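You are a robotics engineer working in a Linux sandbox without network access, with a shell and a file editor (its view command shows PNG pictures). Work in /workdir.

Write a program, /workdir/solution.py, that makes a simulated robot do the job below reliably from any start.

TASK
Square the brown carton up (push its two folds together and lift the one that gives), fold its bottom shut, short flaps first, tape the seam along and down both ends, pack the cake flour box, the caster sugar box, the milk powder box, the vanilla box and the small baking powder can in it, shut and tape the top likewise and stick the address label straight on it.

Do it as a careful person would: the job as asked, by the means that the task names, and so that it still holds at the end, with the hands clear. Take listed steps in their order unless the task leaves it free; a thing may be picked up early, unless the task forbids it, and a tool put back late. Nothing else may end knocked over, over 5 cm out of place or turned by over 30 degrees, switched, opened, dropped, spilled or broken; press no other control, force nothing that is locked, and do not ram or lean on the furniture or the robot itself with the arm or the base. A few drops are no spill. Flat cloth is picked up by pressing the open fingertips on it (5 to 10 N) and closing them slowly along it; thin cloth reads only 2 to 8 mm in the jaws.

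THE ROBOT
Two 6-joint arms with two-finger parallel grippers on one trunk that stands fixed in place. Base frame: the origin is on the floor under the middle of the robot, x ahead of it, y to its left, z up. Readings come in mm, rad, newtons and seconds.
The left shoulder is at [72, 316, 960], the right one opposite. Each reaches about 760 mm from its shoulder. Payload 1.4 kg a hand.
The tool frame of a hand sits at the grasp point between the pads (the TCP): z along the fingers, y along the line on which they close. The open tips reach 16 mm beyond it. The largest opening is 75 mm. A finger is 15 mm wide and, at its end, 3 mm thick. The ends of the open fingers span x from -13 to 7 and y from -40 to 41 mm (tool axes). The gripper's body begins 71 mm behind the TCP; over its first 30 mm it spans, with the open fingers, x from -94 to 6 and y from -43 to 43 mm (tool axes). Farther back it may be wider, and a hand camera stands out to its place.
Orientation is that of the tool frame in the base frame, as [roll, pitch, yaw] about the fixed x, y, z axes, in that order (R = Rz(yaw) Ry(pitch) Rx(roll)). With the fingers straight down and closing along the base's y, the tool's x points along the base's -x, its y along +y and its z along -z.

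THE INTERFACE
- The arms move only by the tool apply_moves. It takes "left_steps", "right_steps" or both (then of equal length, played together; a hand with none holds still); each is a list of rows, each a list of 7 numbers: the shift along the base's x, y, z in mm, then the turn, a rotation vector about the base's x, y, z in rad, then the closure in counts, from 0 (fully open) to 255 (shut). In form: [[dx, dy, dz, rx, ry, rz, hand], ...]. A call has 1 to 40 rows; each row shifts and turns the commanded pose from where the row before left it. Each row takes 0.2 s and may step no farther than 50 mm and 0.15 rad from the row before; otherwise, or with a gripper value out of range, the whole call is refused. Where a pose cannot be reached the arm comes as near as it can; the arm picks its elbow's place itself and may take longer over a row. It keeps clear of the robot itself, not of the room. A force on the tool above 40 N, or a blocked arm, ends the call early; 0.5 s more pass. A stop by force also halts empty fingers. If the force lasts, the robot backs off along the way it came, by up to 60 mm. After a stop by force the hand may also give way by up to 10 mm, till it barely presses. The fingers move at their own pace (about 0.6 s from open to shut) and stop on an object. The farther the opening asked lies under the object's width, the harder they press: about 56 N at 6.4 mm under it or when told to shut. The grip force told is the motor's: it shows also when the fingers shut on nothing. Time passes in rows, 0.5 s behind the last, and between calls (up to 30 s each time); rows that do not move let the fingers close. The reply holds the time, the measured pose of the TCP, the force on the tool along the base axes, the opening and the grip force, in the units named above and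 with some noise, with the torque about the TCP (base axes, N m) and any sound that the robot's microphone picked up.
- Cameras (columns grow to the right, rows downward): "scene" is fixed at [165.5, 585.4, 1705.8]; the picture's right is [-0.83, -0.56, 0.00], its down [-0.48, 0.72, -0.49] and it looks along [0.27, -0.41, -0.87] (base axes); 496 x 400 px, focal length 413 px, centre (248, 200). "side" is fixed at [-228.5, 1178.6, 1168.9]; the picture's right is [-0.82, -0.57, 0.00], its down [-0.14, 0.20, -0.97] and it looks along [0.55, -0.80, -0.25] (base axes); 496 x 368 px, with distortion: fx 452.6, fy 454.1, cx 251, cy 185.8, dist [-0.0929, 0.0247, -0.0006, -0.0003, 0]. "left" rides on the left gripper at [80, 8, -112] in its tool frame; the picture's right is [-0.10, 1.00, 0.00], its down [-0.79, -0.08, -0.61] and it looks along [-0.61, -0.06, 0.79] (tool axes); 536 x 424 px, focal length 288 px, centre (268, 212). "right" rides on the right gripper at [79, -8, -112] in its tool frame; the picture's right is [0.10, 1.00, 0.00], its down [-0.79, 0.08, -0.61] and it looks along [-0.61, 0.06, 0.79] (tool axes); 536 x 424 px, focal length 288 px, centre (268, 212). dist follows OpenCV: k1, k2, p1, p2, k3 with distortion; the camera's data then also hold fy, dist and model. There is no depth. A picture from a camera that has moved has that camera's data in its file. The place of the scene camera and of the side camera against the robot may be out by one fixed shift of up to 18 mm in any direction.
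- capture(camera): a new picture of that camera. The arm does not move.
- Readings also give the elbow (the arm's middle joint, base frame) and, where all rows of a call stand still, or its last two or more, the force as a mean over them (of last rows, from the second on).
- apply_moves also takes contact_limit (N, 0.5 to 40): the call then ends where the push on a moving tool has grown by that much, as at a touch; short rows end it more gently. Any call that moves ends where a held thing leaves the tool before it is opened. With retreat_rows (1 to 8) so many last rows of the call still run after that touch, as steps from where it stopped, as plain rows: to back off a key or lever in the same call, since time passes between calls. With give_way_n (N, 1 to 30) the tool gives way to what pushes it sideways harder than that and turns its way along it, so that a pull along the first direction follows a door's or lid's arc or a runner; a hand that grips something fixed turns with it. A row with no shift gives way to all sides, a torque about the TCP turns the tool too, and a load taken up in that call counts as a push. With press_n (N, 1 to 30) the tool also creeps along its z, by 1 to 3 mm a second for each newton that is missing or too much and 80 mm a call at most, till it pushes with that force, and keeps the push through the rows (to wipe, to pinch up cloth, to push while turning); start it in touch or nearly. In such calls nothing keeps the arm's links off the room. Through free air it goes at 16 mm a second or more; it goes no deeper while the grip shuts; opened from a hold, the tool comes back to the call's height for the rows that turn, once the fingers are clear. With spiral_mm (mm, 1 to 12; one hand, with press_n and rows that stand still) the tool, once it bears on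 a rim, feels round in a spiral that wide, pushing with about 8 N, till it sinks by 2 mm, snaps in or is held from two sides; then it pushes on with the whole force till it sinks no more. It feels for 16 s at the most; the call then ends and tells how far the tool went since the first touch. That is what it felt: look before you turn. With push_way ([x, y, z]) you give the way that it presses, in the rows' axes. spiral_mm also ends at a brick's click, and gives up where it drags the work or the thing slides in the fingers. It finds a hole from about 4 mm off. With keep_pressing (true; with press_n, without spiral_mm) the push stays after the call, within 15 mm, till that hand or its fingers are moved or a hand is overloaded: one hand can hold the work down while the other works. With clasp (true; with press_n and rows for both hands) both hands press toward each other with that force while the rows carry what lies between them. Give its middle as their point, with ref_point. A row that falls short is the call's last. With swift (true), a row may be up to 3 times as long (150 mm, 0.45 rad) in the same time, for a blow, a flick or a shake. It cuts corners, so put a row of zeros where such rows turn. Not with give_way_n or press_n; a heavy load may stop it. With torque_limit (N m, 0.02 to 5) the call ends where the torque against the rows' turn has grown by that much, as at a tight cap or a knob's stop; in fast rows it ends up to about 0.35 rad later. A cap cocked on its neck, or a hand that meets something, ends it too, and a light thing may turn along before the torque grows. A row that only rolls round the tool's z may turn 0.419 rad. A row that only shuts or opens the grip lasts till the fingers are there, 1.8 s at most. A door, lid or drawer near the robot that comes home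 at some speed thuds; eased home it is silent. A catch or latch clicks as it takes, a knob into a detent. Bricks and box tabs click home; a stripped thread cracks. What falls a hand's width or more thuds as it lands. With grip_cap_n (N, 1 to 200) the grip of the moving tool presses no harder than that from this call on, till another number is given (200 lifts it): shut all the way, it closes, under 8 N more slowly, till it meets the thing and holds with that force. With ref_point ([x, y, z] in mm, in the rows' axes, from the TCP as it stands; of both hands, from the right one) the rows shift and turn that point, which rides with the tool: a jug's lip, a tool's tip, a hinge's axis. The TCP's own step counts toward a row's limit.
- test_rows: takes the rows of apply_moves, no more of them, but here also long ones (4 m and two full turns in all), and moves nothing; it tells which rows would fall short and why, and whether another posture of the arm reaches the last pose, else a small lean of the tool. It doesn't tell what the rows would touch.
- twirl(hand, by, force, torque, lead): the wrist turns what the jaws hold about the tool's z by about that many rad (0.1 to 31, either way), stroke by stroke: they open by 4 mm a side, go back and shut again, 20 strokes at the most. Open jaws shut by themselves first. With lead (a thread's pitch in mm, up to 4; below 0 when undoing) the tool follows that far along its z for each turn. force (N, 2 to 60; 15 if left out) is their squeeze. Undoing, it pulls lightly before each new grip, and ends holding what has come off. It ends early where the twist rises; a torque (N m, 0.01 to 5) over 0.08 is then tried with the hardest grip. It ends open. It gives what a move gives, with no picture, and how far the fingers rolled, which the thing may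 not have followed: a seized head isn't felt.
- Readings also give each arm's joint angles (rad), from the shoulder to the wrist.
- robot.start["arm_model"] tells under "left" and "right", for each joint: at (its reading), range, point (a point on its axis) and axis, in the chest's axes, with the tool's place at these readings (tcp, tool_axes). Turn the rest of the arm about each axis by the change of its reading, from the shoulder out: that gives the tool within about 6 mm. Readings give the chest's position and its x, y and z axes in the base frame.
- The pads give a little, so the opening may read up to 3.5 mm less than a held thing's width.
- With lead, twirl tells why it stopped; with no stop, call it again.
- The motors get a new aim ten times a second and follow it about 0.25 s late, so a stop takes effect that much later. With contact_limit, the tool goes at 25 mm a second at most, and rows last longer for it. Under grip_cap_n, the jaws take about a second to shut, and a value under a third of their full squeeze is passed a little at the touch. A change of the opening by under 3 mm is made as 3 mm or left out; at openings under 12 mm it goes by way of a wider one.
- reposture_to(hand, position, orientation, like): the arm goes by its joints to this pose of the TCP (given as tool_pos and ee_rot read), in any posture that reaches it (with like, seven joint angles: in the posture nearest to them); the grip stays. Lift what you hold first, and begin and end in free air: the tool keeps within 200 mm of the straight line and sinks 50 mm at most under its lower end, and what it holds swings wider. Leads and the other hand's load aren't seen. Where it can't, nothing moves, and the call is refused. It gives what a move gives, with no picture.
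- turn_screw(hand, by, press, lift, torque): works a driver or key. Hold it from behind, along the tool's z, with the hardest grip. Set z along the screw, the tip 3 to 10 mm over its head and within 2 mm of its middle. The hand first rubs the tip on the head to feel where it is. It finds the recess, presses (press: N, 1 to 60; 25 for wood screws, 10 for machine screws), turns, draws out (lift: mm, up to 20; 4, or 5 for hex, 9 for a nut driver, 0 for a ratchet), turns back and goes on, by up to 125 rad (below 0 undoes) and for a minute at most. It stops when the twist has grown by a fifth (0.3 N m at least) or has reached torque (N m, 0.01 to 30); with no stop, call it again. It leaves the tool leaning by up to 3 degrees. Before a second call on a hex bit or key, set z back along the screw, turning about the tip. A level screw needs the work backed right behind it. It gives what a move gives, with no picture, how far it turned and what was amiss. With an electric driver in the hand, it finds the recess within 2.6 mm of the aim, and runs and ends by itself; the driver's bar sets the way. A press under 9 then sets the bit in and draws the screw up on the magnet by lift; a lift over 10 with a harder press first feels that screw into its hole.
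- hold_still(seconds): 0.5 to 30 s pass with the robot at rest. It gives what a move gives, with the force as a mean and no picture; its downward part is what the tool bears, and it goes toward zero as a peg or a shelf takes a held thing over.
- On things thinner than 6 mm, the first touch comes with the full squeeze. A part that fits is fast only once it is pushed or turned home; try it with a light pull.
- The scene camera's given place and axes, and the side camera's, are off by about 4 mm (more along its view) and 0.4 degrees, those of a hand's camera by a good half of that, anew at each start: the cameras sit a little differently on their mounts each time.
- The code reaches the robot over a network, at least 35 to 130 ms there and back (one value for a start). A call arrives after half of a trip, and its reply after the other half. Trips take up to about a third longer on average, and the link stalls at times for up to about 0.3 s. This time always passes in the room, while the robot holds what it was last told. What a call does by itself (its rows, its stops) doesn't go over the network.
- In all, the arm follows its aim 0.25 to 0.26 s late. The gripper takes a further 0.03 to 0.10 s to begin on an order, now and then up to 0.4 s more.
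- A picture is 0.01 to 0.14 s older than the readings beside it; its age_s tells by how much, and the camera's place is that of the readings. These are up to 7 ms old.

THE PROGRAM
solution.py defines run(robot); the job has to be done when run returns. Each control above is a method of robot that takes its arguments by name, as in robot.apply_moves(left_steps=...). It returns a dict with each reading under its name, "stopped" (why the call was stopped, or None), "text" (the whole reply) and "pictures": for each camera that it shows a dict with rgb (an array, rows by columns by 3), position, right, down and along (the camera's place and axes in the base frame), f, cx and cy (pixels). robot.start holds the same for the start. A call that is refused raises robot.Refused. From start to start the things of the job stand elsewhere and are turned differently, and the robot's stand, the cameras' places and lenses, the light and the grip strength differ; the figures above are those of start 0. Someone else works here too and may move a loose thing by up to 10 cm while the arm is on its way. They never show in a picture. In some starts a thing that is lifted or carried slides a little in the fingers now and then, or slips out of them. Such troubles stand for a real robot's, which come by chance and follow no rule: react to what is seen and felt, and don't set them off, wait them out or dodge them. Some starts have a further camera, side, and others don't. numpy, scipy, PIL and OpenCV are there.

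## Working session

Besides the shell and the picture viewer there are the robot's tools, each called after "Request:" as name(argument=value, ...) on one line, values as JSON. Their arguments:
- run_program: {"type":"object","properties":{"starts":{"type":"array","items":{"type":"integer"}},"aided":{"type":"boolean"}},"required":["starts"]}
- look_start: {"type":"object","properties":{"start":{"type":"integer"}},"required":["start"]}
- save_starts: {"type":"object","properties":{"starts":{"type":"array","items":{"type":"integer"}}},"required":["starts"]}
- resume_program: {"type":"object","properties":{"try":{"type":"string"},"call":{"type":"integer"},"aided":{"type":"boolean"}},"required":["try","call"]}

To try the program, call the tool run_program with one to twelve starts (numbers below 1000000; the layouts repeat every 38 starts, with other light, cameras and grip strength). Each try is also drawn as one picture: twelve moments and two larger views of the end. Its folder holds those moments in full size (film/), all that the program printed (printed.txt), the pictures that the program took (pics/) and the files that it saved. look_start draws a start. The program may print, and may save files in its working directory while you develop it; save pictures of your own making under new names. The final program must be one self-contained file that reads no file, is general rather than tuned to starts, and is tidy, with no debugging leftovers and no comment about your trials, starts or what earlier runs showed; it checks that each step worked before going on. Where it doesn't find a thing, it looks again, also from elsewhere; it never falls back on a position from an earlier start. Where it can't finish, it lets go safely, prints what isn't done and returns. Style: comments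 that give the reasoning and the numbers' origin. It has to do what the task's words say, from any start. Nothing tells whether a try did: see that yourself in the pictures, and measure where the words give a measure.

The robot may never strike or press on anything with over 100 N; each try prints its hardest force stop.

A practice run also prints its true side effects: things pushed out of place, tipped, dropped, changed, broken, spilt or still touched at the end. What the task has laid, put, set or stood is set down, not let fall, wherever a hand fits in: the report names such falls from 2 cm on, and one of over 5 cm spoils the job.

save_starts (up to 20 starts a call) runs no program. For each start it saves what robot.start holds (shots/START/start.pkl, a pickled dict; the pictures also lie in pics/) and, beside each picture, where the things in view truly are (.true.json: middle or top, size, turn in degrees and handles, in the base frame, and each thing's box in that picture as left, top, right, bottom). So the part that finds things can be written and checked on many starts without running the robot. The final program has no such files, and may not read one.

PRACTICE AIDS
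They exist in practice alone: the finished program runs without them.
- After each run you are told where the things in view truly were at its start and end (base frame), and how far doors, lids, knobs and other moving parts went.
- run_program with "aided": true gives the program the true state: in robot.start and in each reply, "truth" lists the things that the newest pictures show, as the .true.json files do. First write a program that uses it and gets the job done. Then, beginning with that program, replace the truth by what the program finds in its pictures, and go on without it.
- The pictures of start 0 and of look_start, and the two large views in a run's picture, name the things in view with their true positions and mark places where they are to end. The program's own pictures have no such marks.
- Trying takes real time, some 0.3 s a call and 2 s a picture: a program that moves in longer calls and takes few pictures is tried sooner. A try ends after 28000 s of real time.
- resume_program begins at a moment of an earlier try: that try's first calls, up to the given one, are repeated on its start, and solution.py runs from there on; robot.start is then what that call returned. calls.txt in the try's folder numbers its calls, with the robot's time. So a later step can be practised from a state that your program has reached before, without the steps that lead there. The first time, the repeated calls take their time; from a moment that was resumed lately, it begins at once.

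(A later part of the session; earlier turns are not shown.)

```bash
cd /workdir && cat src/i_shut.py src/k_move.py
```

```text
# ----------------------------------------------------------------------------------------------
# Folding an end shut. Each flap is creased beyond its place and held, since it springs back.
# ----------------------------------------------------------------------------------------------
SHORT_TILTS = {LEFT: (22, 10, 34), RIGHT: (26, 36, 46)}
SHORT_FLAP = {hand: Work(lambda carton, tilt, hand=hand: [{hand: short_flap_push(carton, hand, angle, tilt)} for angle in (-10, 45, 90, 120, 160)],
                         SHORT_TILTS[hand]) for hand in SIDE}
FLAT_ENOUGH = 84    # a long flap jams against the side of a short one that stands up more than this


def fold_short_flaps(job, deep):
    """Both at once, so that the pushes cancel and the light carton stays where it is."""
    arrange(job, SHORT_FLAP.values(), shutting(job))
    carton = job.carton
    tilts = {hand: job.choose(SHORT_FLAP[hand])[0] for hand in SIDE}

    def stage(angles, gap=0.0):
        return {hand: short_flap_push(carton, hand, angle, tilts[hand], gap) for hand, angle in zip(SIDE, np.broadcast_to(angles, 2))}

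    first = [carton.flaps[UP, hand] for hand in SIDE]
    for arm in job.arm.values():
        arm.grip = SHUT
    job.approach(stage(first, 22))
    job.lead_both(*map(stage, np.linspace(first, [deep, deep], 10)), speed=90, wait=2)
    job.pause(CREEP)
    rest = 0.55 * deep
    job.lead_both(*map(stage, np.linspace(deep, rest - 10, 5)[1:]), stage(rest - 10, 30), speed=90)
    carton = job.locate(CARTON, carton.folded(left=rest, right=rest))
    require(min(carton.flaps[UP, hand] for hand in SIDE) > 52, "a short flap is not folded")


def end_pinch(carton, wall, angle):
    """The left jaws round a long flap's end: turned about the seam, they bend it without pushing the carton."""
    return flap_pinch(carton, wall, angle, 76 if wall == NEAR else 79, 98, 55)


# The far flap cannot go as far as the near one, for the hand would meet that.
CREASED_TO = {NEAR: (74, 70, 66), FAR: (54, 50, 46)}
CREASE = {wall: Work(lambda carton, angle, wall=wall: [{LEFT: backed(end_pinch(carton, wall, share * angle), by)}
                                                       for share, by in ((0, 50), (0, 0), (0.6, 50), (0.5, 0), (1, 0))],
                     CREASED_TO[wall]) for wall in (NEAR, FAR)}


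def short_flap_hold(carton, twist, lean, height):
    """The right hand's sloping side across both short flaps, out of the near flap's way."""
    return sole_down(carton.top + 31 * carton.away + height * Z, rot(Z, twist) @ carton.away, lean)


HOLD_SHORT_FLAPS = Work(lambda carton, lean, twist: [{RIGHT: short_flap_hold(carton, twist, lean, height)} for height in (-6, 80)],
                        (10, 15), (88, 80, 96))


def crease(job, wall):
    flaps = job.carton.flaps
    # Over the goods the short flaps cannot be creased enough to stay down: the right hand holds them.
    hold = max(flaps[UP, NEAR], flaps[UP, FAR]) < 20 and min(flaps[UP, hand] for hand in SIDE) < FLAT_ENOUGH
    arrange(job, [CREASE[wall]] + [HOLD_SHORT_FLAPS] * int(hold), [CREASE[FAR], FLATTEN, *TAPING])
    carton, arm, (most,) = job.carton, job.arm[LEFT], job.choose(CREASE[wall])
    first, rest = carton.flaps[UP, wall], 0.58 * most
    goals = {LEFT: backed(end_pinch(carton, wall, first), 48)}
    if hold:
        lean, twist = job.choose(HOLD_SHORT_FLAPS)
        job.arm[RIGHT].grip, job.arm[RIGHT].touch = SHUT, SOLE
        job.approach({RIGHT: short_flap_hold(carton, twist, lean, 62)})
        job.lead(RIGHT, short_flap_hold(carton, twist, lean, 35), (*short_flap_hold(carton, twist, lean, -6), -4 * Z), speed=60, wait=1)
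        job.note(CARTON, carton.folded(left=90, right=90))
        goals[RIGHT] = job.arm[RIGHT].aim
    arm.grip, arm.touch = jaws(32), 0 * Z
    job.approach(goals, still=(RIGHT,))
    job.lead(LEFT, end_pinch(carton, wall, first), speed=70, wait=1)
    job.grip({LEFT: SHUT}, wait=5)
    require(1 < arm.width < 6, "the fingers missed the flap")
    # Pressing down with 5 N keeps the carton on the table.
    angles = np.linspace(first, most, 9)
    job.lead(LEFT, *((*end_pinch(carton, wall, angle), -5 * Z) for angle in angles[:5]), speed=60, wait=int(hold))
    if hold:
        job.lead(RIGHT, (*short_flap_hold(carton, twist, lean, 10), 0 * Z), short_flap_hold(carton, twist, lean, 80), speed=100)
        job.travel({RIGHT: PARKED[RIGHT]})
    job.lead(LEFT, *(end_pinch(carton, wall, angle) for angle in angles[5:]), speed=60, wait=1)
    job.pause(CREEP / 2)
    job.lead(LEFT, end_pinch(carton, wall, (most + rest) / 2), (*end_pinch(carton, wall, rest), 0 * Z), speed=70)
    job.grip({LEFT: jaws(30)}, wait=3)
    job.lead(LEFT, backed(end_pinch(carton, wall, rest), 50))
    job.locate(CARTON, job.carton.folded(**{wall: 0.5 * most}))
    require(creased(job.carton, wall), "the flap did not keep its crease")


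def creased(carton, wall):
    return carton.flaps[UP, wall] > (28 if wall == NEAR else 16)


def long_flap_press(carton, twist, height, aside=0.0):
    """The left hand's sloping side across the edges of both long flaps."""
    return sole_down(carton.top + 55 * carton.along + aside * carton.away + height * Z, rot(Z, twist) @ carton.away, 15)


FLATTEN = Work(lambda carton, twist: [{LEFT: long_flap_press(carton, twist, height)} for height in (0, 90)], (15, 5, 25))


def flatten(job):
    """Press both long flaps right down, so that they spring back no farther than the jaws can span."""
    arrange(job, [FLATTEN], TAPING)
    carton, arm, (twist,) = job.carton, job.arm[LEFT], job.choose(FLATTEN)
    near, far = carton.flaps[UP, NEAR], carton.flaps[UP, FAR]
    first, second = FLAP * cosd(min(near, far)), FLAP * cosd(max(near, far))
    # The hand follows the arc of the edge that it meets first; else friction would drag the carton along.
    aside = FLAP * (sind(near) - sind(far))
    arm.grip, arm.touch = SHUT, SOLE
    job.approach({LEFT: long_flap_press(carton, twist, first + 22, aside)})
    job.lead(LEFT, (*long_flap_press(carton, twist, first - 6, aside), -Z), speed=40, wait=1)
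    job.lead(LEFT, *((*long_flap_press(carton, twist, height), -force * Z)
                     for height, force in ((second - 8, 8), (min(36, second - 16), 13), (0, 13))), speed=25, wait=1)
    job.pause(CREEP)
    job.lead(LEFT, *((*long_flap_press(carton, twist, height), -force * Z) for height, force in ((25, 3), (45, 0), (75, 0))), speed=70)
    job.locate(CARTON, carton.folded(near=50, far=50, left=88, right=88))
    require(flattened(job.carton), "the long flaps stand up too far")


def flattened(carton):
    return min(carton.flaps[UP, NEAR], carton.flaps[UP, FAR]) > 41


def shutting(job):
    """All that is done to an end, for which one place is best."""
    return [*SHORT_FLAP.values(), *CREASE.values(), FLATTEN, *TAPING] + [HOLD_SHORT_FLAPS] * bool(job.packed)


def fold_shut(job, deep):
    """Short flaps first, bent in to deep degrees, then the long ones."""
    job.attempt("fold the short flaps", lambda: fold_short_flaps(job, deep))
    for wall in (NEAR, FAR):
        job.attempt("fold a long flap", lambda: crease(job, wall), done=lambda: creased(job.carton, wall))
    job.attempt("press the long flaps down", lambda: flatten(job), done=lambda: flattened(job.carton))
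# ----------------------------------------------------------------------------------------------
# Moving the erect carton with two fingertips: sliding it, turning it round, and turning it over.
# ----------------------------------------------------------------------------------------------
POKE_TURNS = [pointing(tilt, toward, roll) for tilt in range(0, 61, 15) for toward in range(0, 360 if tilt else 1, 30) for roll in range(0, 360, 30)]


def pokes(job, hand, spots):
    """The smoothest run of poses that keeps a fingertip on the spots (point, normal, carton), for as many as can be reached."""
    fixed, layers, total, last = job.room.boxes(but=(CARTON,)), [], None, None
    for p, normal, carton in spots:
        options, boxes = [], fixed + carton.boxes()
        for pose in (touching(p, normal, R) for R in POKE_TURNS if R[:, 2] @ normal < 0.1):
            q, room = joints_for(hand, *pose, job.arm[hand].offset)
            if room > 0.1 and (last is None or np.linalg.norm(last - q * JOINT_LEVER, axis=1).min() < 260):
                # The farther from the touch, the more room is asked for.
                balls = arm_balls(hand, q, 0)
                far = np.linalg.norm(balls[:, :3] - p, axis=1)
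                gap = gaps((balls + np.outer(np.minimum(0.12 * far, 16), (0, 0, 0, 1)))[far > 26], boxes).min()
                if gap > 0:
                    options.append((pose, q * JOINT_LEVER, 60 * max(0, 0.4 - room) + 6 * max(0, 4 - gap)))
        if not options:
            break
        poses, postures, costs = zip(*options)
        sums = np.zeros((len(poses), 1)) if last is None else total + (cdist(postures, last) / 20) ** 2
        total, last = sums.min(1) + costs, np.array(postures)
        layers.append((poses, sums.argmin(1)))
    way, k = [], layers and total.argmin()
    for poses, before in reversed(layers):
        way.insert(0, poses[k])
        k = before[k]
    return way


def push_along(job, states, spot, force, slack):
    """Take the carton through these states by two opposite fingertips; spot(carton) is the right one's (point, normal).

    Returns the plan, cut short where an arm's reach ends, as (states, stage(k, gap, force)).
    """
    spots = {RIGHT: [(*spot(state), state) for state in states]}
    spots[LEFT] = [(state.p + (p - state.p) * [-1, -1, 1], -normal, state) for p, normal, state in spots[RIGHT]]
    ways = {hand: pokes(job, hand, spots[hand]) for hand in SIDE}
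    count = min(map(len, ways.values()))

    def stage(k, gap, push=0.0):
        return {hand: (*shifted(ways[hand][k], gap * spots[hand][k][1]), -push * spots[hand][k][1]) for hand in SIDE}

    def act():
        for arm in job.arm.values():
            arm.grip, arm.touch = SHUT, TIP
        job.approach({hand: pose[:2] for hand, pose in stage(0, 20).items()})
        job.lead_both(stage(0, -slack), speed=40, wait=1)
        job.lead_both(*(stage(k, -slack, force) for k in range(count)), speed=60, wait=2)
        job.lead_both(stage(count - 1, 0), stage(count - 1, 22), speed=50)
        job.locate(CARTON, states[count - 1])

    return count, act


def on_the_way(carton, goal, turn, count):
    return [carton.put(*(carton.p + share * (goal.p - carton.p))[:2], azimuth(carton.along) + share * turn) for share in np.linspace(0, 1, count)]


def slide_carton(job, goal):
    """Clasp it by the middles of its end walls, and drag it."""
    states = on_the_way(job.carton, goal, azimuth(goal.along) - azimuth(job.carton.along), 4)
    count, act = push_along(job, states, lambda state: (state.p - (LONG / 2 + CARD) * state.along + 5 * Z, -state.along), 7, 4)
    require(count > 1, "the fingers cannot get at the carton's ends")
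    act()


def turning_stroke(job, goal, most):
    """Push two opposite walls near their ends: that turns the carton anticlockwise about its middle."""
    carton, plans = job.carton, []
    for wall in WALLS:
        def spot(state, wall=wall):
            middle, normal, _, width = state.wall(wall)
            return middle + CARD * normal + (width / 2 - 22) * cross(Z, normal) + 22 * Z, normal

        # The right fingertip can follow its spot from the side near the robot round to the far side.
        start = azimuth(spot(carton)[0] - carton.p)
        turn = min(most, (-28 if wall in SIDE else -2) - start)
        if start > -135 and turn > 5:
            states = on_the_way(carton, goal, turn, int(turn / 14) + 2)
            count, act = push_along(job, states, spot, 0, 0)
            plans.append((turn * (count - 1) / (len(states) - 1), act))
    turn, act = max(plans, key=lambda plan: plan[0], default=(0, None))
    require(turn > 5, "the fingers cannot get at the carton's corners")
    act()


def turn_round(job, goal):
    """Turn the carton anticlockwise till it stands as the goal does, with its ends swapped."""
    def missing():
        return (azimuth(goal.along) + 180 - azimuth(job.carton.along) + 45) % 360 - 45

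    for _ in range(6):
        if missing() < 9:
            return job.note(CARTON, job.carton.ends_swapped())
        job.attempt("turn the carton round", lambda: turning_stroke(job, goal, missing()), done=lambda: missing() < 9)
    raise Trouble("could not turn the carton round")


def arrange(job, works, later=()):
    """See to it that the carton stands square, where these works can be done, and if it can be the later ones too."""
    for _ in range(2):
        carton = job.carton
        if not job.suits(works, carton):
            goal = job.standing_place(works, later, carton)
            if distance((goal.p, goal.R), (carton.p, carton.R)) > 10:
                slide_carton(job, goal) if carton.firm else carry(job, works, later)
        # Pushed at its ends, a carton that is more than 7 degrees out of square folds up.
        if not job.carton.firm and abs(job.carton.skew - 90) > 5:
            handle(job, SHEAR, job.carton)


def clasp_stages(carton, tilts, heights, gap):
    """Both fingertips 42 mm under the carton's middle, and lifted by so much."""
    return [{hand: end_clasp(hand, carton.p + (height - 42) * Z, carton.along, gap, tilt) for hand, tilt in zip(SIDE, tilts)} for height in heights]


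CLASP_TILTS = ((20, 34), (20, 45), (34, 34), (10, 45))
CLASP = Work(lambda carton, tilts: clasp_stages(carton, tilts, (0,), 24) + clasp_stages(carton, tilts, (87,), 0), CLASP_TILTS)
UNCLASP = Work(lambda carton, tilts: clasp_stages(carton, tilts, (89,), 24) + clasp_stages(carton, tilts, (158,), 0), CLASP_TILTS)


def overturned(carton):
    return carton.at(carton.p, rot(carton.along, 180) @ carton.R).faces_swapped().resting()


def find_either_way_up(job):
    return job.locate(CARTON, job.carton, overturned(job.carton))


def turn_over(job):
    """Lifted by two fingertips under its centre of gravity, the carton swings over between them by itself."""
    arrange(job, [CLASP])
    carton = job.carton
    goal = job.standing_place([UNCLASP], [*OPENING, *PACKING], overturned(carton), range(100, 131, 5))
    (tilts,) = job.choose(Work(lambda state, tilts: CLASP.stages(state, tilts) + UNCLASP.stages(goal, tilts), CLASP_TILTS))
    # 4 mm off the middle toward the robot, so that it tips away from the robot.
    start, end = carton.p - 4 * carton.away, goal.p + 12 * goal.away

    def stage(share, away, height, gap=-3.0, force=5.0):
        along = rot(Z, min(share / 0.6, 1) * (azimuth(goal.along) - azimuth(carton.along))) @ carton.along
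        p = vec(*(start + share * (end - start))[:2], TABLE + height) + away * cross(along, Z)
        return {hand: (*end_clasp(hand, p, along, gap, tilt), force * (0.12 * Z - SIDE[hand] * along)) for hand, tilt in zip(SIDE, tilts)}

    low = carton.p[2] - 42 - TABLE
    for arm in job.arm.values():
        arm.grip, arm.touch = SHUT, TIP
    job.approach({hand: pose[:2] for hand, pose in stage(0, 0, low, 24).items()})
    job.lead_both(stage(0, 0, low, -5, 0), speed=40, wait=1)
    job.lead_both(stage(0, 0, low), speed=40, wait=2)
    job.lead_both(stage(0, 8, 112), speed=40)
    # Slowly, for nothing damps the swing. Its corners clear the table when the fingertips are 170 mm up.
    job.lead_both(stage(0.3, 0, 140), stage(0.6, -15, 170), speed=14, wait=8)
    job.note(CARTON, goal)
    for away, height in ((-22, 140), (-10, 118), (0, 99)):
        job.lead_both(stage(1, away, height), speed=25, wait=2)
    job.lead_both(stage(1, 0, 101, 0, 0), stage(1, 0, 101, 25, 0), speed=50)
    require(UP not in find_either_way_up(job).taped, "the carton did not swing over")
```

```bash
cd /workdir && cat src/l_pack.py src/m_label.py src/z_run.py; cat dev.py
```

```text
# ----------------------------------------------------------------------------------------------
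# Packing. The hand is 200 mm long with its camera, so the flaps are first bent out of its way.
# ----------------------------------------------------------------------------------------------
def spreading(carton, hand, tilt, angle, gap=0.0, height=0.0, force=0.0):
    """The left fingertip inside the far flap, the right one inside the near flap."""
    wall = FAR if hand == LEFT else NEAR
    (crease, way, _), inward = carton.flap(wall, angle), -carton.wall(wall)[1]
    R = rot(cross(Z, inward), -10) @ from_the_end(hand, carton.along, tilt)
    return *touching(crease + 52 * way + gap * inward + height * Z, inward, R), -force * inward


SPREAD = {hand: Work(lambda carton, tilt, hand=hand: [{hand: spreading(carton, hand, tilt, 0, 15, 45)}, {hand: spreading(carton, hand, tilt, -22)}],
                     (33, 40)) for hand in SIDE}
SPLAY = Work(lambda carton, *tilts: [{hand: shifted(short_flap_splay(carton, hand, angle, tilt, gap), height * Z) for hand, tilt in zip(SIDE, tilts)}
                                     for angle, gap, height in ((0, 20, 45), (-52, 0, 0))], (12, 24), (26, 38, 14))
OPENING = [*SPREAD.values(), SPLAY]


def spread_long_flaps(job):
    """Leaning in ever so little, they would jam the short flaps."""
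    arrange(job, SPREAD.values(), [SPLAY, *PACKING])
    carton, tilts = job.carton, {hand: job.choose(SPREAD[hand])[0] for hand in SIDE}

    def stage(angle, *more):
        return {hand: spreading(carton, hand, tilts[hand], angle, *more) for hand in SIDE}

    for arm in job.arm.values():
        arm.grip, arm.touch = SHUT, TIP
    job.approach({hand: pose[:2] for hand, pose in stage(None, 15, 45).items()})
    job.lead_both(stage(None, 15), stage(None, 6), stage(-22, 0, 0, 6), speed=60, wait=2)
    job.pause(CREEP / 2)
    job.lead_both(stage(None, 4), stage(None, 8, 45), speed=70)
    job.locate(CARTON, carton.folded(near=-8, far=-8))
    require(max(job.carton.flaps[UP, NEAR], job.carton.flaps[UP, FAR]) < 1, "a long flap still leans in")


def splay_short_flaps(job):
    """To their stop at 45 degrees, from where they come back to 25. That takes some 6 N."""
    arrange(job, [SPLAY], PACKING)
    carton, tilts = job.carton, dict(zip(SIDE, job.choose(SPLAY)))

    def stage(angle, gap=0.0, height=0.0, force=0.0):
        return {hand: (*shifted(short_flap_splay(carton, hand, angle, tilts[hand], gap), height * Z), force * carton.flap(hand, angle)[2])
                for hand in SIDE}

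    job.approach({hand: pose[:2] for hand, pose in stage(None, 20, 45).items()})
    first = min(carton.flaps[UP, hand] for hand in SIDE)
    job.lead_both(stage(None, 16), stage(None), *(stage(first + share * (-52 - first), force=7 * share) for share in np.linspace(0.2, 1, 5)),
                  speed=70, wait=2)
    job.pause(CREEP / 2)
    job.lead_both(stage(-40, force=2), stage(-25), stage(-25, 25, 30), speed=90)
    job.locate(CARTON, carton.folded(left=-24, right=-24))
    require(max(job.carton.flaps[UP, hand] for hand in SIDE) < -14, "a short flap is still in the way")


# Where the goods go, in this order: along the seam, away from the robot, and over the carton's floor.
# The boxes lie lengthwise in two rows with room for a finger between them; the can stands on the flour.
SLOTS = {FLOUR: (-45, 36, 0), SUGAR: (-35, -37, 0), MILK: (59, -40, 0), VANILLA: (60, 40, 0), CAN: (-8, 38, 40)}
GOODS_GRIP = 16     # N: twenty times the heaviest box's weight, and gentle on card


def size_of(name):
    return GOODS[name].bulk[0].size


def slot(carton, name, lean=0.0):
    """A good in its place; leant, its top tips toward the carton's middle and it stands on its inner edge."""
    (along, away, height), size = SLOTS[name], size_of(name)
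    middle = carton.p + along * carton.along + away * carton.away + (height + size[2] / 2 + CARD - HIGH / 2) * Z
    edge, tip = np.sign(away) * size[1] / 2 * carton.away + size[2] / 2 * Z, rot(carton.along, -np.sign(away) * lean)
    return GOODS[name].at(middle - edge + tip @ edge, tip @ np.column_stack([carton.along, -carton.away, Z]))


def goods_grasp(good, pitch, offset, depth=17.0):
    """Across the good's width, the tips so deep; pitched, so that the hand's body rises clear of the right flap."""
    return good.p + good.R @ vec(offset, 0, good.bulk[0].size[2] / 2 + 16 - depth), good.R @ rot(Y, pitch) @ frame(-Z, x=X)


def lowering(carton, name, lean, grasp, heights):
    good = slot(carton, name, lean)
    return [shifted(goods_grasp(good, *grasp), min(height, 185 - SLOTS[name][2]) * good.R[:, 2]) for height in heights]


PACKING = [Work(lambda carton, name=name: [{LEFT: pose} for pose in lowering(carton, name, 12, (25, 0), (0, 185))]) for name in SLOTS]


def way_in(job, name):
    """The lean, and the grasp's pitch and offset, that keep the hand farthest from the carton and what is in it."""
    boxes = job.carton.boxes() + [box for packed in job.packed for box in slot(job.carton, packed).boxes()]

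    def score(choice):
        poses = lowering(job.carton, name, choice[0], choice[1:], (0, 25, 50, 80, 110, 185))
        gap = min(gaps(arm_balls(LEFT, joints_for(LEFT, *pose)[0], size_of(name)[1] + 6), boxes).min() for pose in poses[:-1])
        return min(gap, 8) - 0.05 * choice[0] - 0.1 * choice[2] + 300 * min(0, *(job.arm[LEFT].room(pose) - 0.05 for pose in poses))

    return max(product((10, 14, 18), range(30, 4, -5), (0,) if name == CAN else (0, 12, 22)), key=score)


def picking(good, pitch, offset, turn, cant):
    """Poses at a good, and before and over it. A hand that is canted sideways reaches farther; the good then tips into line."""
    good = good.changed(vec(0, 0, 0, 0, 0, turn))
    pose, tip = goods_grasp(good, pitch, offset), rot(good.R[:, 0], cant)
    grasp = with_point(pose[0] + pose[1] @ TIP, tip @ pose[1])
    return grasp, shifted(grasp, 32 * tip[:, 2]), shifted(grasp, 42 * tip[:, 2] + 15 * Z)


def best_picking(job, name, pitch, offset):
    """The turn of the hand, its cant, and the spare opening of the jaws that leave the most room."""
    def score(choice):
        turn, cant, spare = choice
        stages = [{LEFT: pose} for pose in picking(job.things[name], pitch, offset, turn, cant)]
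        return min(EASY, job.ease(stages, (name, "tray", "table"), size_of(name)[1] + spare)) + spare / 4 - abs(cant) / 4

    return max(product(range(0, 360, 20 if name == CAN else 180), (0, -7, 7, -14, 14, -20, 20), (22, 14)), key=score)


def has_good(job, name):
    return abs(job.arm[LEFT].width + 1 - size_of(name)[1]) < 4


def let_go_of(job, name):
    arm, wider = job.arm[LEFT], jaws(max(size_of(name)[1] + 9, job.arm[LEFT].width + 6))
    arm.held, arm.load = None, (0.0, 0 * Z)
    job.grip({LEFT: wider}, wait=3)
    job.grip({LEFT: wider}, wait=1, grip_cap_n=200)


def pack(job, name):
    waiting = [work for other, work in zip(SLOTS, PACKING) if other not in job.packed]
    arrange(job, waiting[:1], waiting)
    arm, size, good = job.arm[LEFT], size_of(name), job.things[name]
    lean, pitch, offset = way_in(job, name)
    turn, cant, spare = best_picking(job, name, pitch, offset)
    grasp, before, over = picking(good, pitch, offset, turn, cant)
    depth = 17 + size[1] / 2 * sind(abs(cant))
    high, low, down, clear = lowering(job.carton, name, lean, (pitch, offset, depth), (185, 25, -1, 175))
    arm.grip, arm.touch = jaws(size[1] + spare), 0 * Z
    job.approach({LEFT: over}, name)
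    job.lead(LEFT, before, wait=1)
    job.settle(LEFT, tries=2)
    job.lead(LEFT, grasp, speed=60, wait=1)
    try:
        job.grip({LEFT: SHUT}, wait=6, grip_cap_n=GOODS_GRIP)
        require(has_good(job, name), "the fingers missed it")
        held = Box(*hold_of(good, goods_grasp(good, pitch, offset, depth)), size)
        # The goods weigh about as much as water does, less two fifths.
        arm.held, arm.load = np.column_stack([held.corners(), np.full(8, 4)]), (size.prod() / 170000, held.p)
        del job.room.things[name]
        job.lead(LEFT, before, over, speed=100)
        job.approach({LEFT: high})
        require(has_good(job, name), "it slipped out of the fingers")
        job.lead(LEFT, low, speed=90, wait=1)
        job.settle(LEFT, tries=1)
        job.lead(LEFT, down, speed=40, wait=1)
    except Trouble:
        if has_good(job, name):
            job.withdraw()
            job.travel({LEFT: over})
            job.lead(LEFT, before, grasp, speed=60, wait=2)
        let_go_of(job, name)
        job.note(name, good)
        raise
    let_go_of(job, name)
    job.packed.append(name)
    del job.things[name]
    job.lead(LEFT, clear, speed=100)
    job.look(LEFT)
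    job.locate(CARTON)


def pack_goods(job):
    def look_for(name):
        job.locate(CARTON)
        if name not in job.packed:
            job.locate(name, hands=[LEFT])

    job.attempt("spread the long flaps", lambda: spread_long_flaps(job))
    job.attempt("splay the short flaps", lambda: splay_short_flaps(job))
    for name in SLOTS:
        job.attempt(f"pack the {name}", lambda: pack(job, name), lambda: look_for(name), lambda: name in job.packed)
# ----------------------------------------------------------------------------------------------
# The label. As the leaflet shows it: lengthwise on one long flap, centred, from the edge to the seam.
# ----------------------------------------------------------------------------------------------
LABEL_LENGTH, LABEL_BITE = 114.0, 12.0    # deeper than that, the jaws would catch the feeder's peel bar


def label_pinch(label, skew, pitch):
    """The jaws over and under the label's free end."""
    return with_point(label.p + label.R @ vec(LABEL_BITE - LABEL_LENGTH / 2, 0, 1), label.R @ rot(Z, skew) @ rot(Y, pitch) @ frame(X, y=Z))


def label_place(carton):
    """On the long flap to the right, its free end toward the robot."""
    along = carton.along * np.sign(carton.along[0])
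    return LABEL.at(carton.top + 36 * cross(along, Z), np.column_stack([along, cross(Z, along), Z]))


def laying(carton, hold, back, height):
    """The hand with the label's far end dipped by 25 degrees, the pinched end so far back from its place and over it."""
    place = label_place(carton)
    R = place.R @ rot(Y, 25) @ hold.T
    return with_point(place.p + place.R @ vec(LABEL_BITE - LABEL_LENGTH / 2 - back, 0, height), R)


def label_press(carton, tilt, along, height):
    place = label_place(carton)
    return touching(place.p + place.R @ vec(along, 0, height), Z, pointing(tilt, azimuth(place.p - vec(60, -300, 0))))


# The far end touches first; then the hand comes down on an arc about it, opens a little and draws back.
LAYING_ARC = (-18, 85), (-16, 52), (-7, 35), (-2, 20), (0, 6)
DRAWING_BACK = (12, 9), (40, 10), (60, 50)


PINCHING = Work(lambda label, skew, pitch: [{RIGHT: shifted(label_pinch(label, skew, pitch), by)} for by in
                                            (0 * Z, -42 * label.R @ rot(Z, skew) @ X, 100 * Z - 30 * label.R[:, 0])],
                (15, 8, 0), (35, 45, 55), touches=(ADDRESS, LABEL_FEEDER), width=36)
PRESSING = Work(lambda carton, tilt: [{RIGHT: label_press(carton, tilt, along, height)} for along, height in ((-45, 0), (45, 0), (0, 40))],
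                (20, 32, 44), touches=(ADDRESS,))


def lay_label(job):
    label, arm = job.locate(ADDRESS, hands=[RIGHT]), job.arm[RIGHT]
    skew, pitch = job.choose(PINCHING, label)
    pinch, way = label_pinch(label, skew, pitch), label.R @ rot(Z, skew) @ X
    hold = pinch[1].T @ label.R
    works = [Work(lambda carton: [{RIGHT: laying(carton, hold, *place)} for place in LAYING_ARC[::4] + DRAWING_BACK[1:]]), PRESSING]
    if not job.suits(works, job.carton):
        turn_round(job, job.standing_place(works, [], job.carton, range(25, 81, 5)))
    arm.grip, arm.touch = jaws(36), TIP
    job.approach({RIGHT: shifted(pinch, -42 * way)}, ADDRESS)
    job.lead(RIGHT, pinch, speed=40, wait=1)
    job.grip({RIGHT: SHUT}, wait=5)
    require(arm.width < 2, "the fingers caught the feeder")
    del job.room.things[ADDRESS]
    arm.held = carried(np.array(list(product((-50, 0, 50), (-30, 30), (-8,), (16.0,)))), *hold_of(label, pinch))
    job.lead(RIGHT, *(shifted(pinch, height * Z - back * way) for height, back in ((12, 10), (52, 30), (100, 30))), speed=35)
    job.look(RIGHT)
    carton = job.carton
    job.travel({RIGHT: laying(carton, hold, *LAYING_ARC[0])})
    job.settle(RIGHT, tries=2)
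    job.look(RIGHT)
    job.lead(RIGHT, *(laying(carton, hold, *place) for place in LAYING_ARC[1:]), speed=30, wait=1)
    job.grip({RIGHT: jaws(10)}, wait=4)
    arm.held = None
    job.lead(RIGHT, *(laying(carton, hold, *place) for place in DRAWING_BACK), speed=30)
    job.locate(ADDRESS, label_place(carton))


def press_label(job):
    carton, arm, (tilt,) = job.carton, job.arm[RIGHT], job.choose(PRESSING)
    arm.grip, arm.touch = SHUT, TIP
    job.approach({RIGHT: label_press(carton, tilt, 0, 40)})
    for along in (38, 0, -38):
        job.lead(RIGHT, *((*label_press(carton, tilt, along, height), -force * Z) for height, force in ((15, 0), (-2, 0), (-2, 7))), speed=40, wait=3)
        job.lead(RIGHT, (*label_press(carton, tilt, along, 0), 0 * Z), label_press(carton, tilt, along, 15), speed=60)
    job.lead(RIGHT, label_press(carton, tilt, -38, 40))
    job.locate(ADDRESS)


def stick_label(job):
    on_feeder = job.things[ADDRESS]
    job.attempt("lay the label on", lambda: lay_label(job), lambda: job.locate(ADDRESS, on_feeder, hands=[RIGHT]))
    job.attempt("press the label down", lambda: press_label(job))
# ----------------------------------------------------------------------------------------------
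# The job from beginning to end.
# ----------------------------------------------------------------------------------------------
def get_gun_ready(job):
    job.attempt("turn the tape gun", lambda: ready_gun(job), lambda: job.locate(TAPE_GUN, hands=[RIGHT]))


def erect_carton(job):
    job.attempt("square the carton up", lambda: square_up(job), lambda: find_lying(job, job.carton.skew), lambda: is_square(job.carton))


def stand_carton(job):
    lay = job.carton
    job.attempt("stand the carton up", lambda: carry(job, [], shutting(job)), lambda: job.locate(CARTON, job.carton, lay), lambda: job.carton.stands)


def shut_bottom(job):
    fold_shut(job, 166)


def tape_bottom(job):
    tape_seam(job, [CLASP])


def set_upright(job):
    job.attempt("turn the carton over", lambda: turn_over(job), lambda: find_either_way_up(job), lambda: UP not in job.carton.taped)


def shut_top(job):
    job.attempt("move the carton", lambda: arrange(job, shutting(job)))
    fold_shut(job, 140)


def tape_top(job):
    tape_seam(job, [])


def put_gun_back(job):
    job.attempt("put the tape gun back", lambda: slide_gun(job, job.gun_home), lambda: job.locate(TAPE_GUN, hands=[RIGHT]),
                lambda: gun_lies_at(job.things[TAPE_GUN], job.gun_home))


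STEPS = [("finding the things", look_round), ("readying the tape gun", get_gun_ready), ("squaring the carton up", erect_carton),
         ("standing it up", stand_carton), ("folding the bottom shut", shut_bottom), ("taping the bottom", tape_bottom),
         ("turning the carton over", set_upright), ("packing", pack_goods), ("folding the top shut", shut_top),
         ("taping the top", tape_top), ("sticking the label on", stick_label), ("putting the tape gun back", put_gun_back)]


def run(robot):
    job = Job(robot)
    for k, (_, step) in enumerate(STEPS):
        try:
            step(job)
        except Trouble as trouble:
            print(f"Stopped: {trouble}. Not done: {', '.join(name for name, _ in STEPS[k:])}.")
            break
    job.withdraw()
    job.travel(PARKED)
# development harness: runs sol.STEPS with logging against the truth, checkpoints, saved views
import sys,pickle,os,glob,time,traceback
import numpy as np
np.set_printoptions(precision=1,suppress=True,linewidth=170)
import sol
from scipy.optimize import least_squares
cv2=sol.cv2; cv2.setNumThreads(1)
from sol import *
KNOWN=('clock','left_','right_','chest','left joints allow','right joints allow','stops so far')
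OPT=dict(override=False,verbose=False,scene=False)
class Link:
    def __init__(s,robot,n=0): s.r=robot; s.start=robot.start; s.Refused=robot.Refused; s.n=n; s.truth={}; s.last={}; s.clock=robot.start.get('clock',0)
    def __getattr__(s,name):
        f=getattr(s.r,name)
        def call(**kw):
            try: r=f(**kw)
            except Exception as e: print('   ! refused',s.n,where(),str(e)[:200]); raise
            s.n+=1; s.clock=r.get('clock',s.clock)
            if name=='capture': s.last={t['name']:t for t in r.get('truth') or []}; s.truth.update(s.last)
            else:
                s.truth={}
                x=[l for l in r['text'].split('\n') if not l.startswith(KNOWN)]
                if x: print('   !',s.n,where(),' | '.join(x)[:200],file=MOVES if all(l.startswith('heard: rip') or l=='heard: snap' for l in x) else sys.stdout)
            return r
        return call
SKIP={'call','send','play','follow','lead','lead_both','shift','grip','travel','settle','pictures','locate','approach','look','confirm','where','_follow','_locate','_look','_confirm','<lambda>','<listcomp>','<dictcomp>','_require','require','_choose','choose','go','_send'}
def where():
    f=sys._getframe(1)
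    while f.f_back and f.f_code.co_name in SKIP: f=f.f_back
    return '%s:%d'%(f.f_code.co_name,f.f_lineno-f.f_code.co_firstlineno)
FR=[np.zeros(3),np.eye(3)]
def to_arm(p): return FR[1]@vec(*p)+FR[0]
TNAME={CAN:'small baking powder can',TAPE_GUN:'red tape gun',**{n:n for n in (FLOUR,SUGAR,MILK,VANILLA,ADDRESS)}}
def fit_frame(job,T):
    P=[(vec(*T[t]['centre']),job.things[n].p,n) for n,t in TNAME.items() if t in T and n in job.things]
    if 'brown carton' in T: w=job.carton.wall(NEAR); P.append((vec(*T['brown carton']['centre']),w[0]+1.75*w[1],CARTON))
    r=lambda x:np.ravel([(rot(Z,x[2]+1e-9)@a-b)[:2]+x[:2] for a,b,_ in P])
    x=least_squares(r,np.zeros(3),loss='soft_l1').x; FR[:]=vec(*x[:2],0),rot(Z,x[2]+1e-9)
    print('frame',x,' '.join('%s(%.0f,%.0f)'%(p[2].split()[-2 if 'box' in p[2] else -1],*e) for p,e in zip(P,r(x).reshape(-1,2))))
def variants(c): return [c,c.ends_swapped(),c.faces_swapped(),c.faces_swapped().ends_swapped()]
WN={'front':NEAR,'back':FAR,'left':LEFT,'right':RIGHT}
def true_carton(T,guess):
    obs=[((UP if n.split()[3]=='bottom' else DOWN,WN[n.split()[2]]),to_arm(t['pivot']),FR[1]@vec(*t['axis']),t['now']) for n,t in T.items() if n.endswith('flap')]
    if len(obs)<2: return None
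    w=[T['brown carton '+n]['now'] if n!='back wall' else 180-T['brown carton '+n]['now'] for n in ('left wall','right wall','back wall') if 'brown carton '+n in T]
    best=None
    for k,g in enumerate(variants(guess)):
        c=g.but(skew=w[0] if w else g.skew,flaps={**g.flaps,**{o[0]:o[3] for o in obs}})
        def res(x):
            d=c.changed(x); o=[]
            for (e,wl),p,a,_ in obs:
                cr,way,n=d.flap(wl,0,e); o+=[cr+1.75*n-p,60*(cross(n,way)-a)]
            return np.r_[np.ravel(o),x[3:]*.005]
        s=least_squares(res,np.zeros(6)); cost=np.linalg.norm(s.x[3:])/57+np.abs(s.fun).max()/20
        if best is None or cost<best[0]:
            t=variants(c.changed(s.x))[k]; mark=variants(g.but(flaps={**dict.fromkeys(FLAPS,0),**{o[0]:1 for o in obs}}))[k]
            t.seen=[key for key in FLAPS if mark.flaps[key]]; t.has_skew=bool(w); t.res=np.abs(s.fun).max(); best=cost,t
    return best[1]
def true_thing(name,T,guess):
    if name==CARTON: return true_carton(T,guess)
    t=T.get(TNAME.get(name))
    if t:
        per=90 if name in(TAPE_GUN,ADDRESS) else 180; d=(t['yaw']+azimuth(FR[1][:,0])-azimuth(guess.R[:,0])+per/2)%per-per/2
        o=guess.at(to_arm(t['centre']),rot(Z,d+1e-9)@guess.R); o.tilt=t.get('tilt'); return o
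def brief(c):
    if not isinstance(c,Carton): return '(%.0f,%.0f,%.0f) az%.0f'%(*c.p,azimuth(c.R[:,0]))
    return '(%.0f,%.0f,%.0f) az%.0f sk%.0f '%(*c.p,azimuth(c.along),c.skew)+','.join('%.0f'%c.flaps[UP,w] for w in WALLS)
def differ(c,t):
    e=(c.p-t.p); r=np.degrees(rotvec(c.R@t.R.T))
    if not isinstance(c,Carton): return 'd(%.0f,%.0f,%.0f) yaw%.1f tilt%s'%(*e,r[2],t.tilt),np.abs(e[:2]).max()>9 or abs(r[2])>6
    f=[c.flaps[UP,w]-t.flaps[UP,w] if (UP,w) in t.seen else None for w in WALLS]
    low=[t.flaps[k] for k in t.seen if k[0]==DOWN and abs(t.flaps[k]-c.flaps[k])>5]
    return ('d(%.0f,%.0f,%.0f) r(%.0f,%.0f,%.1f) '%(*e,*r)+('sk%.0f '%(c.skew-t.skew) if t.has_skew else '')+','.join('?' if v is None else '%.0f'%v for v in f)+(' low%s'%low if low else ''),
            np.abs(e).max()>9 or abs(r[2])>4 or abs(c.skew-t.skew)>6 or max(abs(v or 0) for v in f)>9)
def bare(v):
    v=copy(v); v.__dict__={k:x for k,x in v.__dict__.items() if k not in('gradients','edge_maps')}; v.colour_maps={}; return v
VIEWS=[]
look0=Robot.look
def _look(s,hand):
    v=look0(s,hand); v.truth=s.link.last; v.n=s.link.n; v.tool=s.arm[hand].pose(); v.width=s.arm[hand].width; v.hold=s.hold; VIEWS.append(v)
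    if sys._getframe(1).f_code.co_name in('confirm_hold','pack','lay_label'): pickle.dump(dict(views=[bare(v)],things=dict(s.things),frame=list(FR),where=where(),packed=list(s.packed)),open('shot_%04d.pkl'%s.link.n,'wb'))
    return v
Robot.look=_look
def record(kind,job,**k):
    things={n:t for n,t in job.things.items()}
    pickle.dump(dict(views=[bare(v) for v in VIEWS],things=things,frame=list(FR),where=where(),**k),open('%s_%04d.pkl'%(kind,job.link.n),'wb'))
merit0=sol.merit; MER=[]
def _merit(*a): m=merit0(*a); MER.append(m); return m
sol.merit=_merit
locate0=Job.locate
def _locate(s,name,*g,**k):
    VIEWS.clear(); MER.clear(); guess=g[0] if g else s.things[name]; t0=time.process_time()
    try: c=locate0(s,name,*g,**k); err=None
    except Trouble as e: c,err=guess,e
    t1=time.process_time()-t0
    if OPT['scene']: s.link.capture(camera='scene')
    t=true_thing(name,s.link.truth,c); d,bad=differ(c,t) if t else ('',False)
    print('#%d %s %s %s m%.2f/%dv %.0fs %s%s'%(s.link.n,where(),name.split()[-2 if 'box' in name else -1],brief(c),max(MER or [0]),len(VIEWS),t1,d,' BAD' if bad or err else ''))
    record('loc',s,name=name,guesses=g or (guess,),result=c,true=t)
    if OPT['override'] and t and (bad or err):
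        s.note(name,t); return t
    if err: raise err
    return c
Job.locate=_locate
confirm0=Job.confirm
def _confirm(s,name,*hands):
    VIEWS.clear(); MER.clear(); c=s.things[name]; err=None
    try: confirm0(s,name,*hands)
    except Trouble as e: err=e
    t=true_thing(name,s.link.truth,c); d,bad=differ(c,t) if t else ('',False)
    if err or bad or OPT['verbose']: print('   c',s.link.n,where(),np.round(np.array(MER)*100),d,err or '')
    record('con',s,name=name,true=t,merit=list(MER))
    if err and not(OPT['override'] and not bad): raise err
Job.confirm=_confirm
follow0=Robot.follow
def _follow(s,paths,*a,**k):
    try: follow0(s,paths,*a,**k)
    finally:
        o=''
        for h in paths:
            m=s.arm[h]; p,R=m.pose(); o+=' %s%s e%s r%s F%s w%.1f'%(h[0],np.int32(np.round(m.point(m.touch))),np.int32(np.round(m.point(m.touch)-m.aim[0]-m.aim[1]@m.touch)),np.int32(np.round(np.degrees(rotvec(R@m.aim[1].T)))),np.int32(np.round(m.force)),m.width)
        print(s.link.n,where(),o,file=MOVES)
Robot.follow=_follow
send0=Robot.send; LAG=[]
def _send(s,commands,**k):
    try: send0(s,commands,**k)
    finally:
        for h in commands:
            a=s.arm[h]; LAG.append(dict(n=s.link.n,where=where(),hand=h,rows=np.float32([joints_for(h,*c[:2])[0] for c in commands[h]]),q=a.q,way=a.way.copy(),bias=a.bias.copy(),load=a.load,push=a.push,touch=a.touch,force=a.force,twist=a.twist,aim=a.reading_for(a.aim),stopped=s.reading.get('stopped')))
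Robot.send=_send
tape0=sol.tape_on
def _tape(views,points,across,normal):
    r=tape0(views,points,across,normal); print('   tape',''.join('#' if x else '.' for x in r),end='\n' if normal[2]<.5 else '')
    pickle.dump(dict(views=[bare(v) for v in views],args=(points,across,normal)),open('tape_%04d_%d.pkl'%(views[-1].n,normal[2]>.5),'wb')); return r
sol.tape_on=_tape
choose0=Job.choose
def _choose(s,work,thing=None):
    e,c=s.best_choice(work,thing or s.carton)
    if e<3: print('   low',where(),c,round(e))
    return choose0(s,work,thing)
Job.choose=_choose
def save_ck(job,k):
    job.grip({h:a.grip for h,a in job.arm.items()},wait=1)
    d={a:b for a,b in job.__dict__.items() if a not in('link','reading')}
    pickle.dump((job.link.n,d,list(FR)),open('ck_%d.pkl'%k,'wb')); print('== ck%d call %d t%.0f'%(k,job.link.n,job.link.clock))
def begin(robot,frm=None,**opt):
    global MOVES
    OPT.update(opt); sys.stdout=open('log.txt','w',buffering=1); MOVES=open('moves.txt','w',buffering=1)
    if frm is None: return Job(Link(robot)),0
    run_,k=frm; n,d,fr=pickle.load(open(glob.glob(f'/workdir/runs/{run_}*')[0]+f'/ck_{k}.pkl','rb')); FR[:]=fr
    L=Link(robot,n); L.start=pickle.load(open('/workdir/shots/0/start.pkl','rb')); job=Job(L); job.__dict__.update(d); job.reading=robot.start
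    for h,a in job.arm.items():
        old=a.read_pose[0]; a.read(robot.start); assert np.linalg.norm(old-a.read_pose[0])<8,'RESUME MISMATCH'
    return job,k
def main(robot,frm=None,upto=99,steps=None,**opt):
    job,k0=begin(robot,frm,**opt)
    for k,(name,step) in enumerate(STEPS):
        if k<k0 or k>=upto or (steps and k not in steps): continue
        t=time.process_time(); VIEWS.clear(); MER.clear()
        try: step(job)
        except Exception as e:
            print('FAILED',name,repr(e),[f'{f.name}:{f.lineno}' for f in traceback.extract_tb(sys.exc_info()[2])][1:]); job.link.capture(camera='scene'); break
        finally:
            pickle.dump(LAG,open('lag.pkl','wb'))
            if k==0:
                T={t['name']:t for t in robot.start.get('truth',[])}
                for v in VIEWS: T.update(v.truth)
                if T and CARTON in job.things: fit_frame(job,T)
                record('survey',job); print('edge',job.table_edge,'views',len(VIEWS),'carton',CARTON in job.things and brief(job.carton))
        print('-- %s cpu %.0fs'%(name,time.process_time()-t),end=' '); save_ck(job,k+1)
    return job
```

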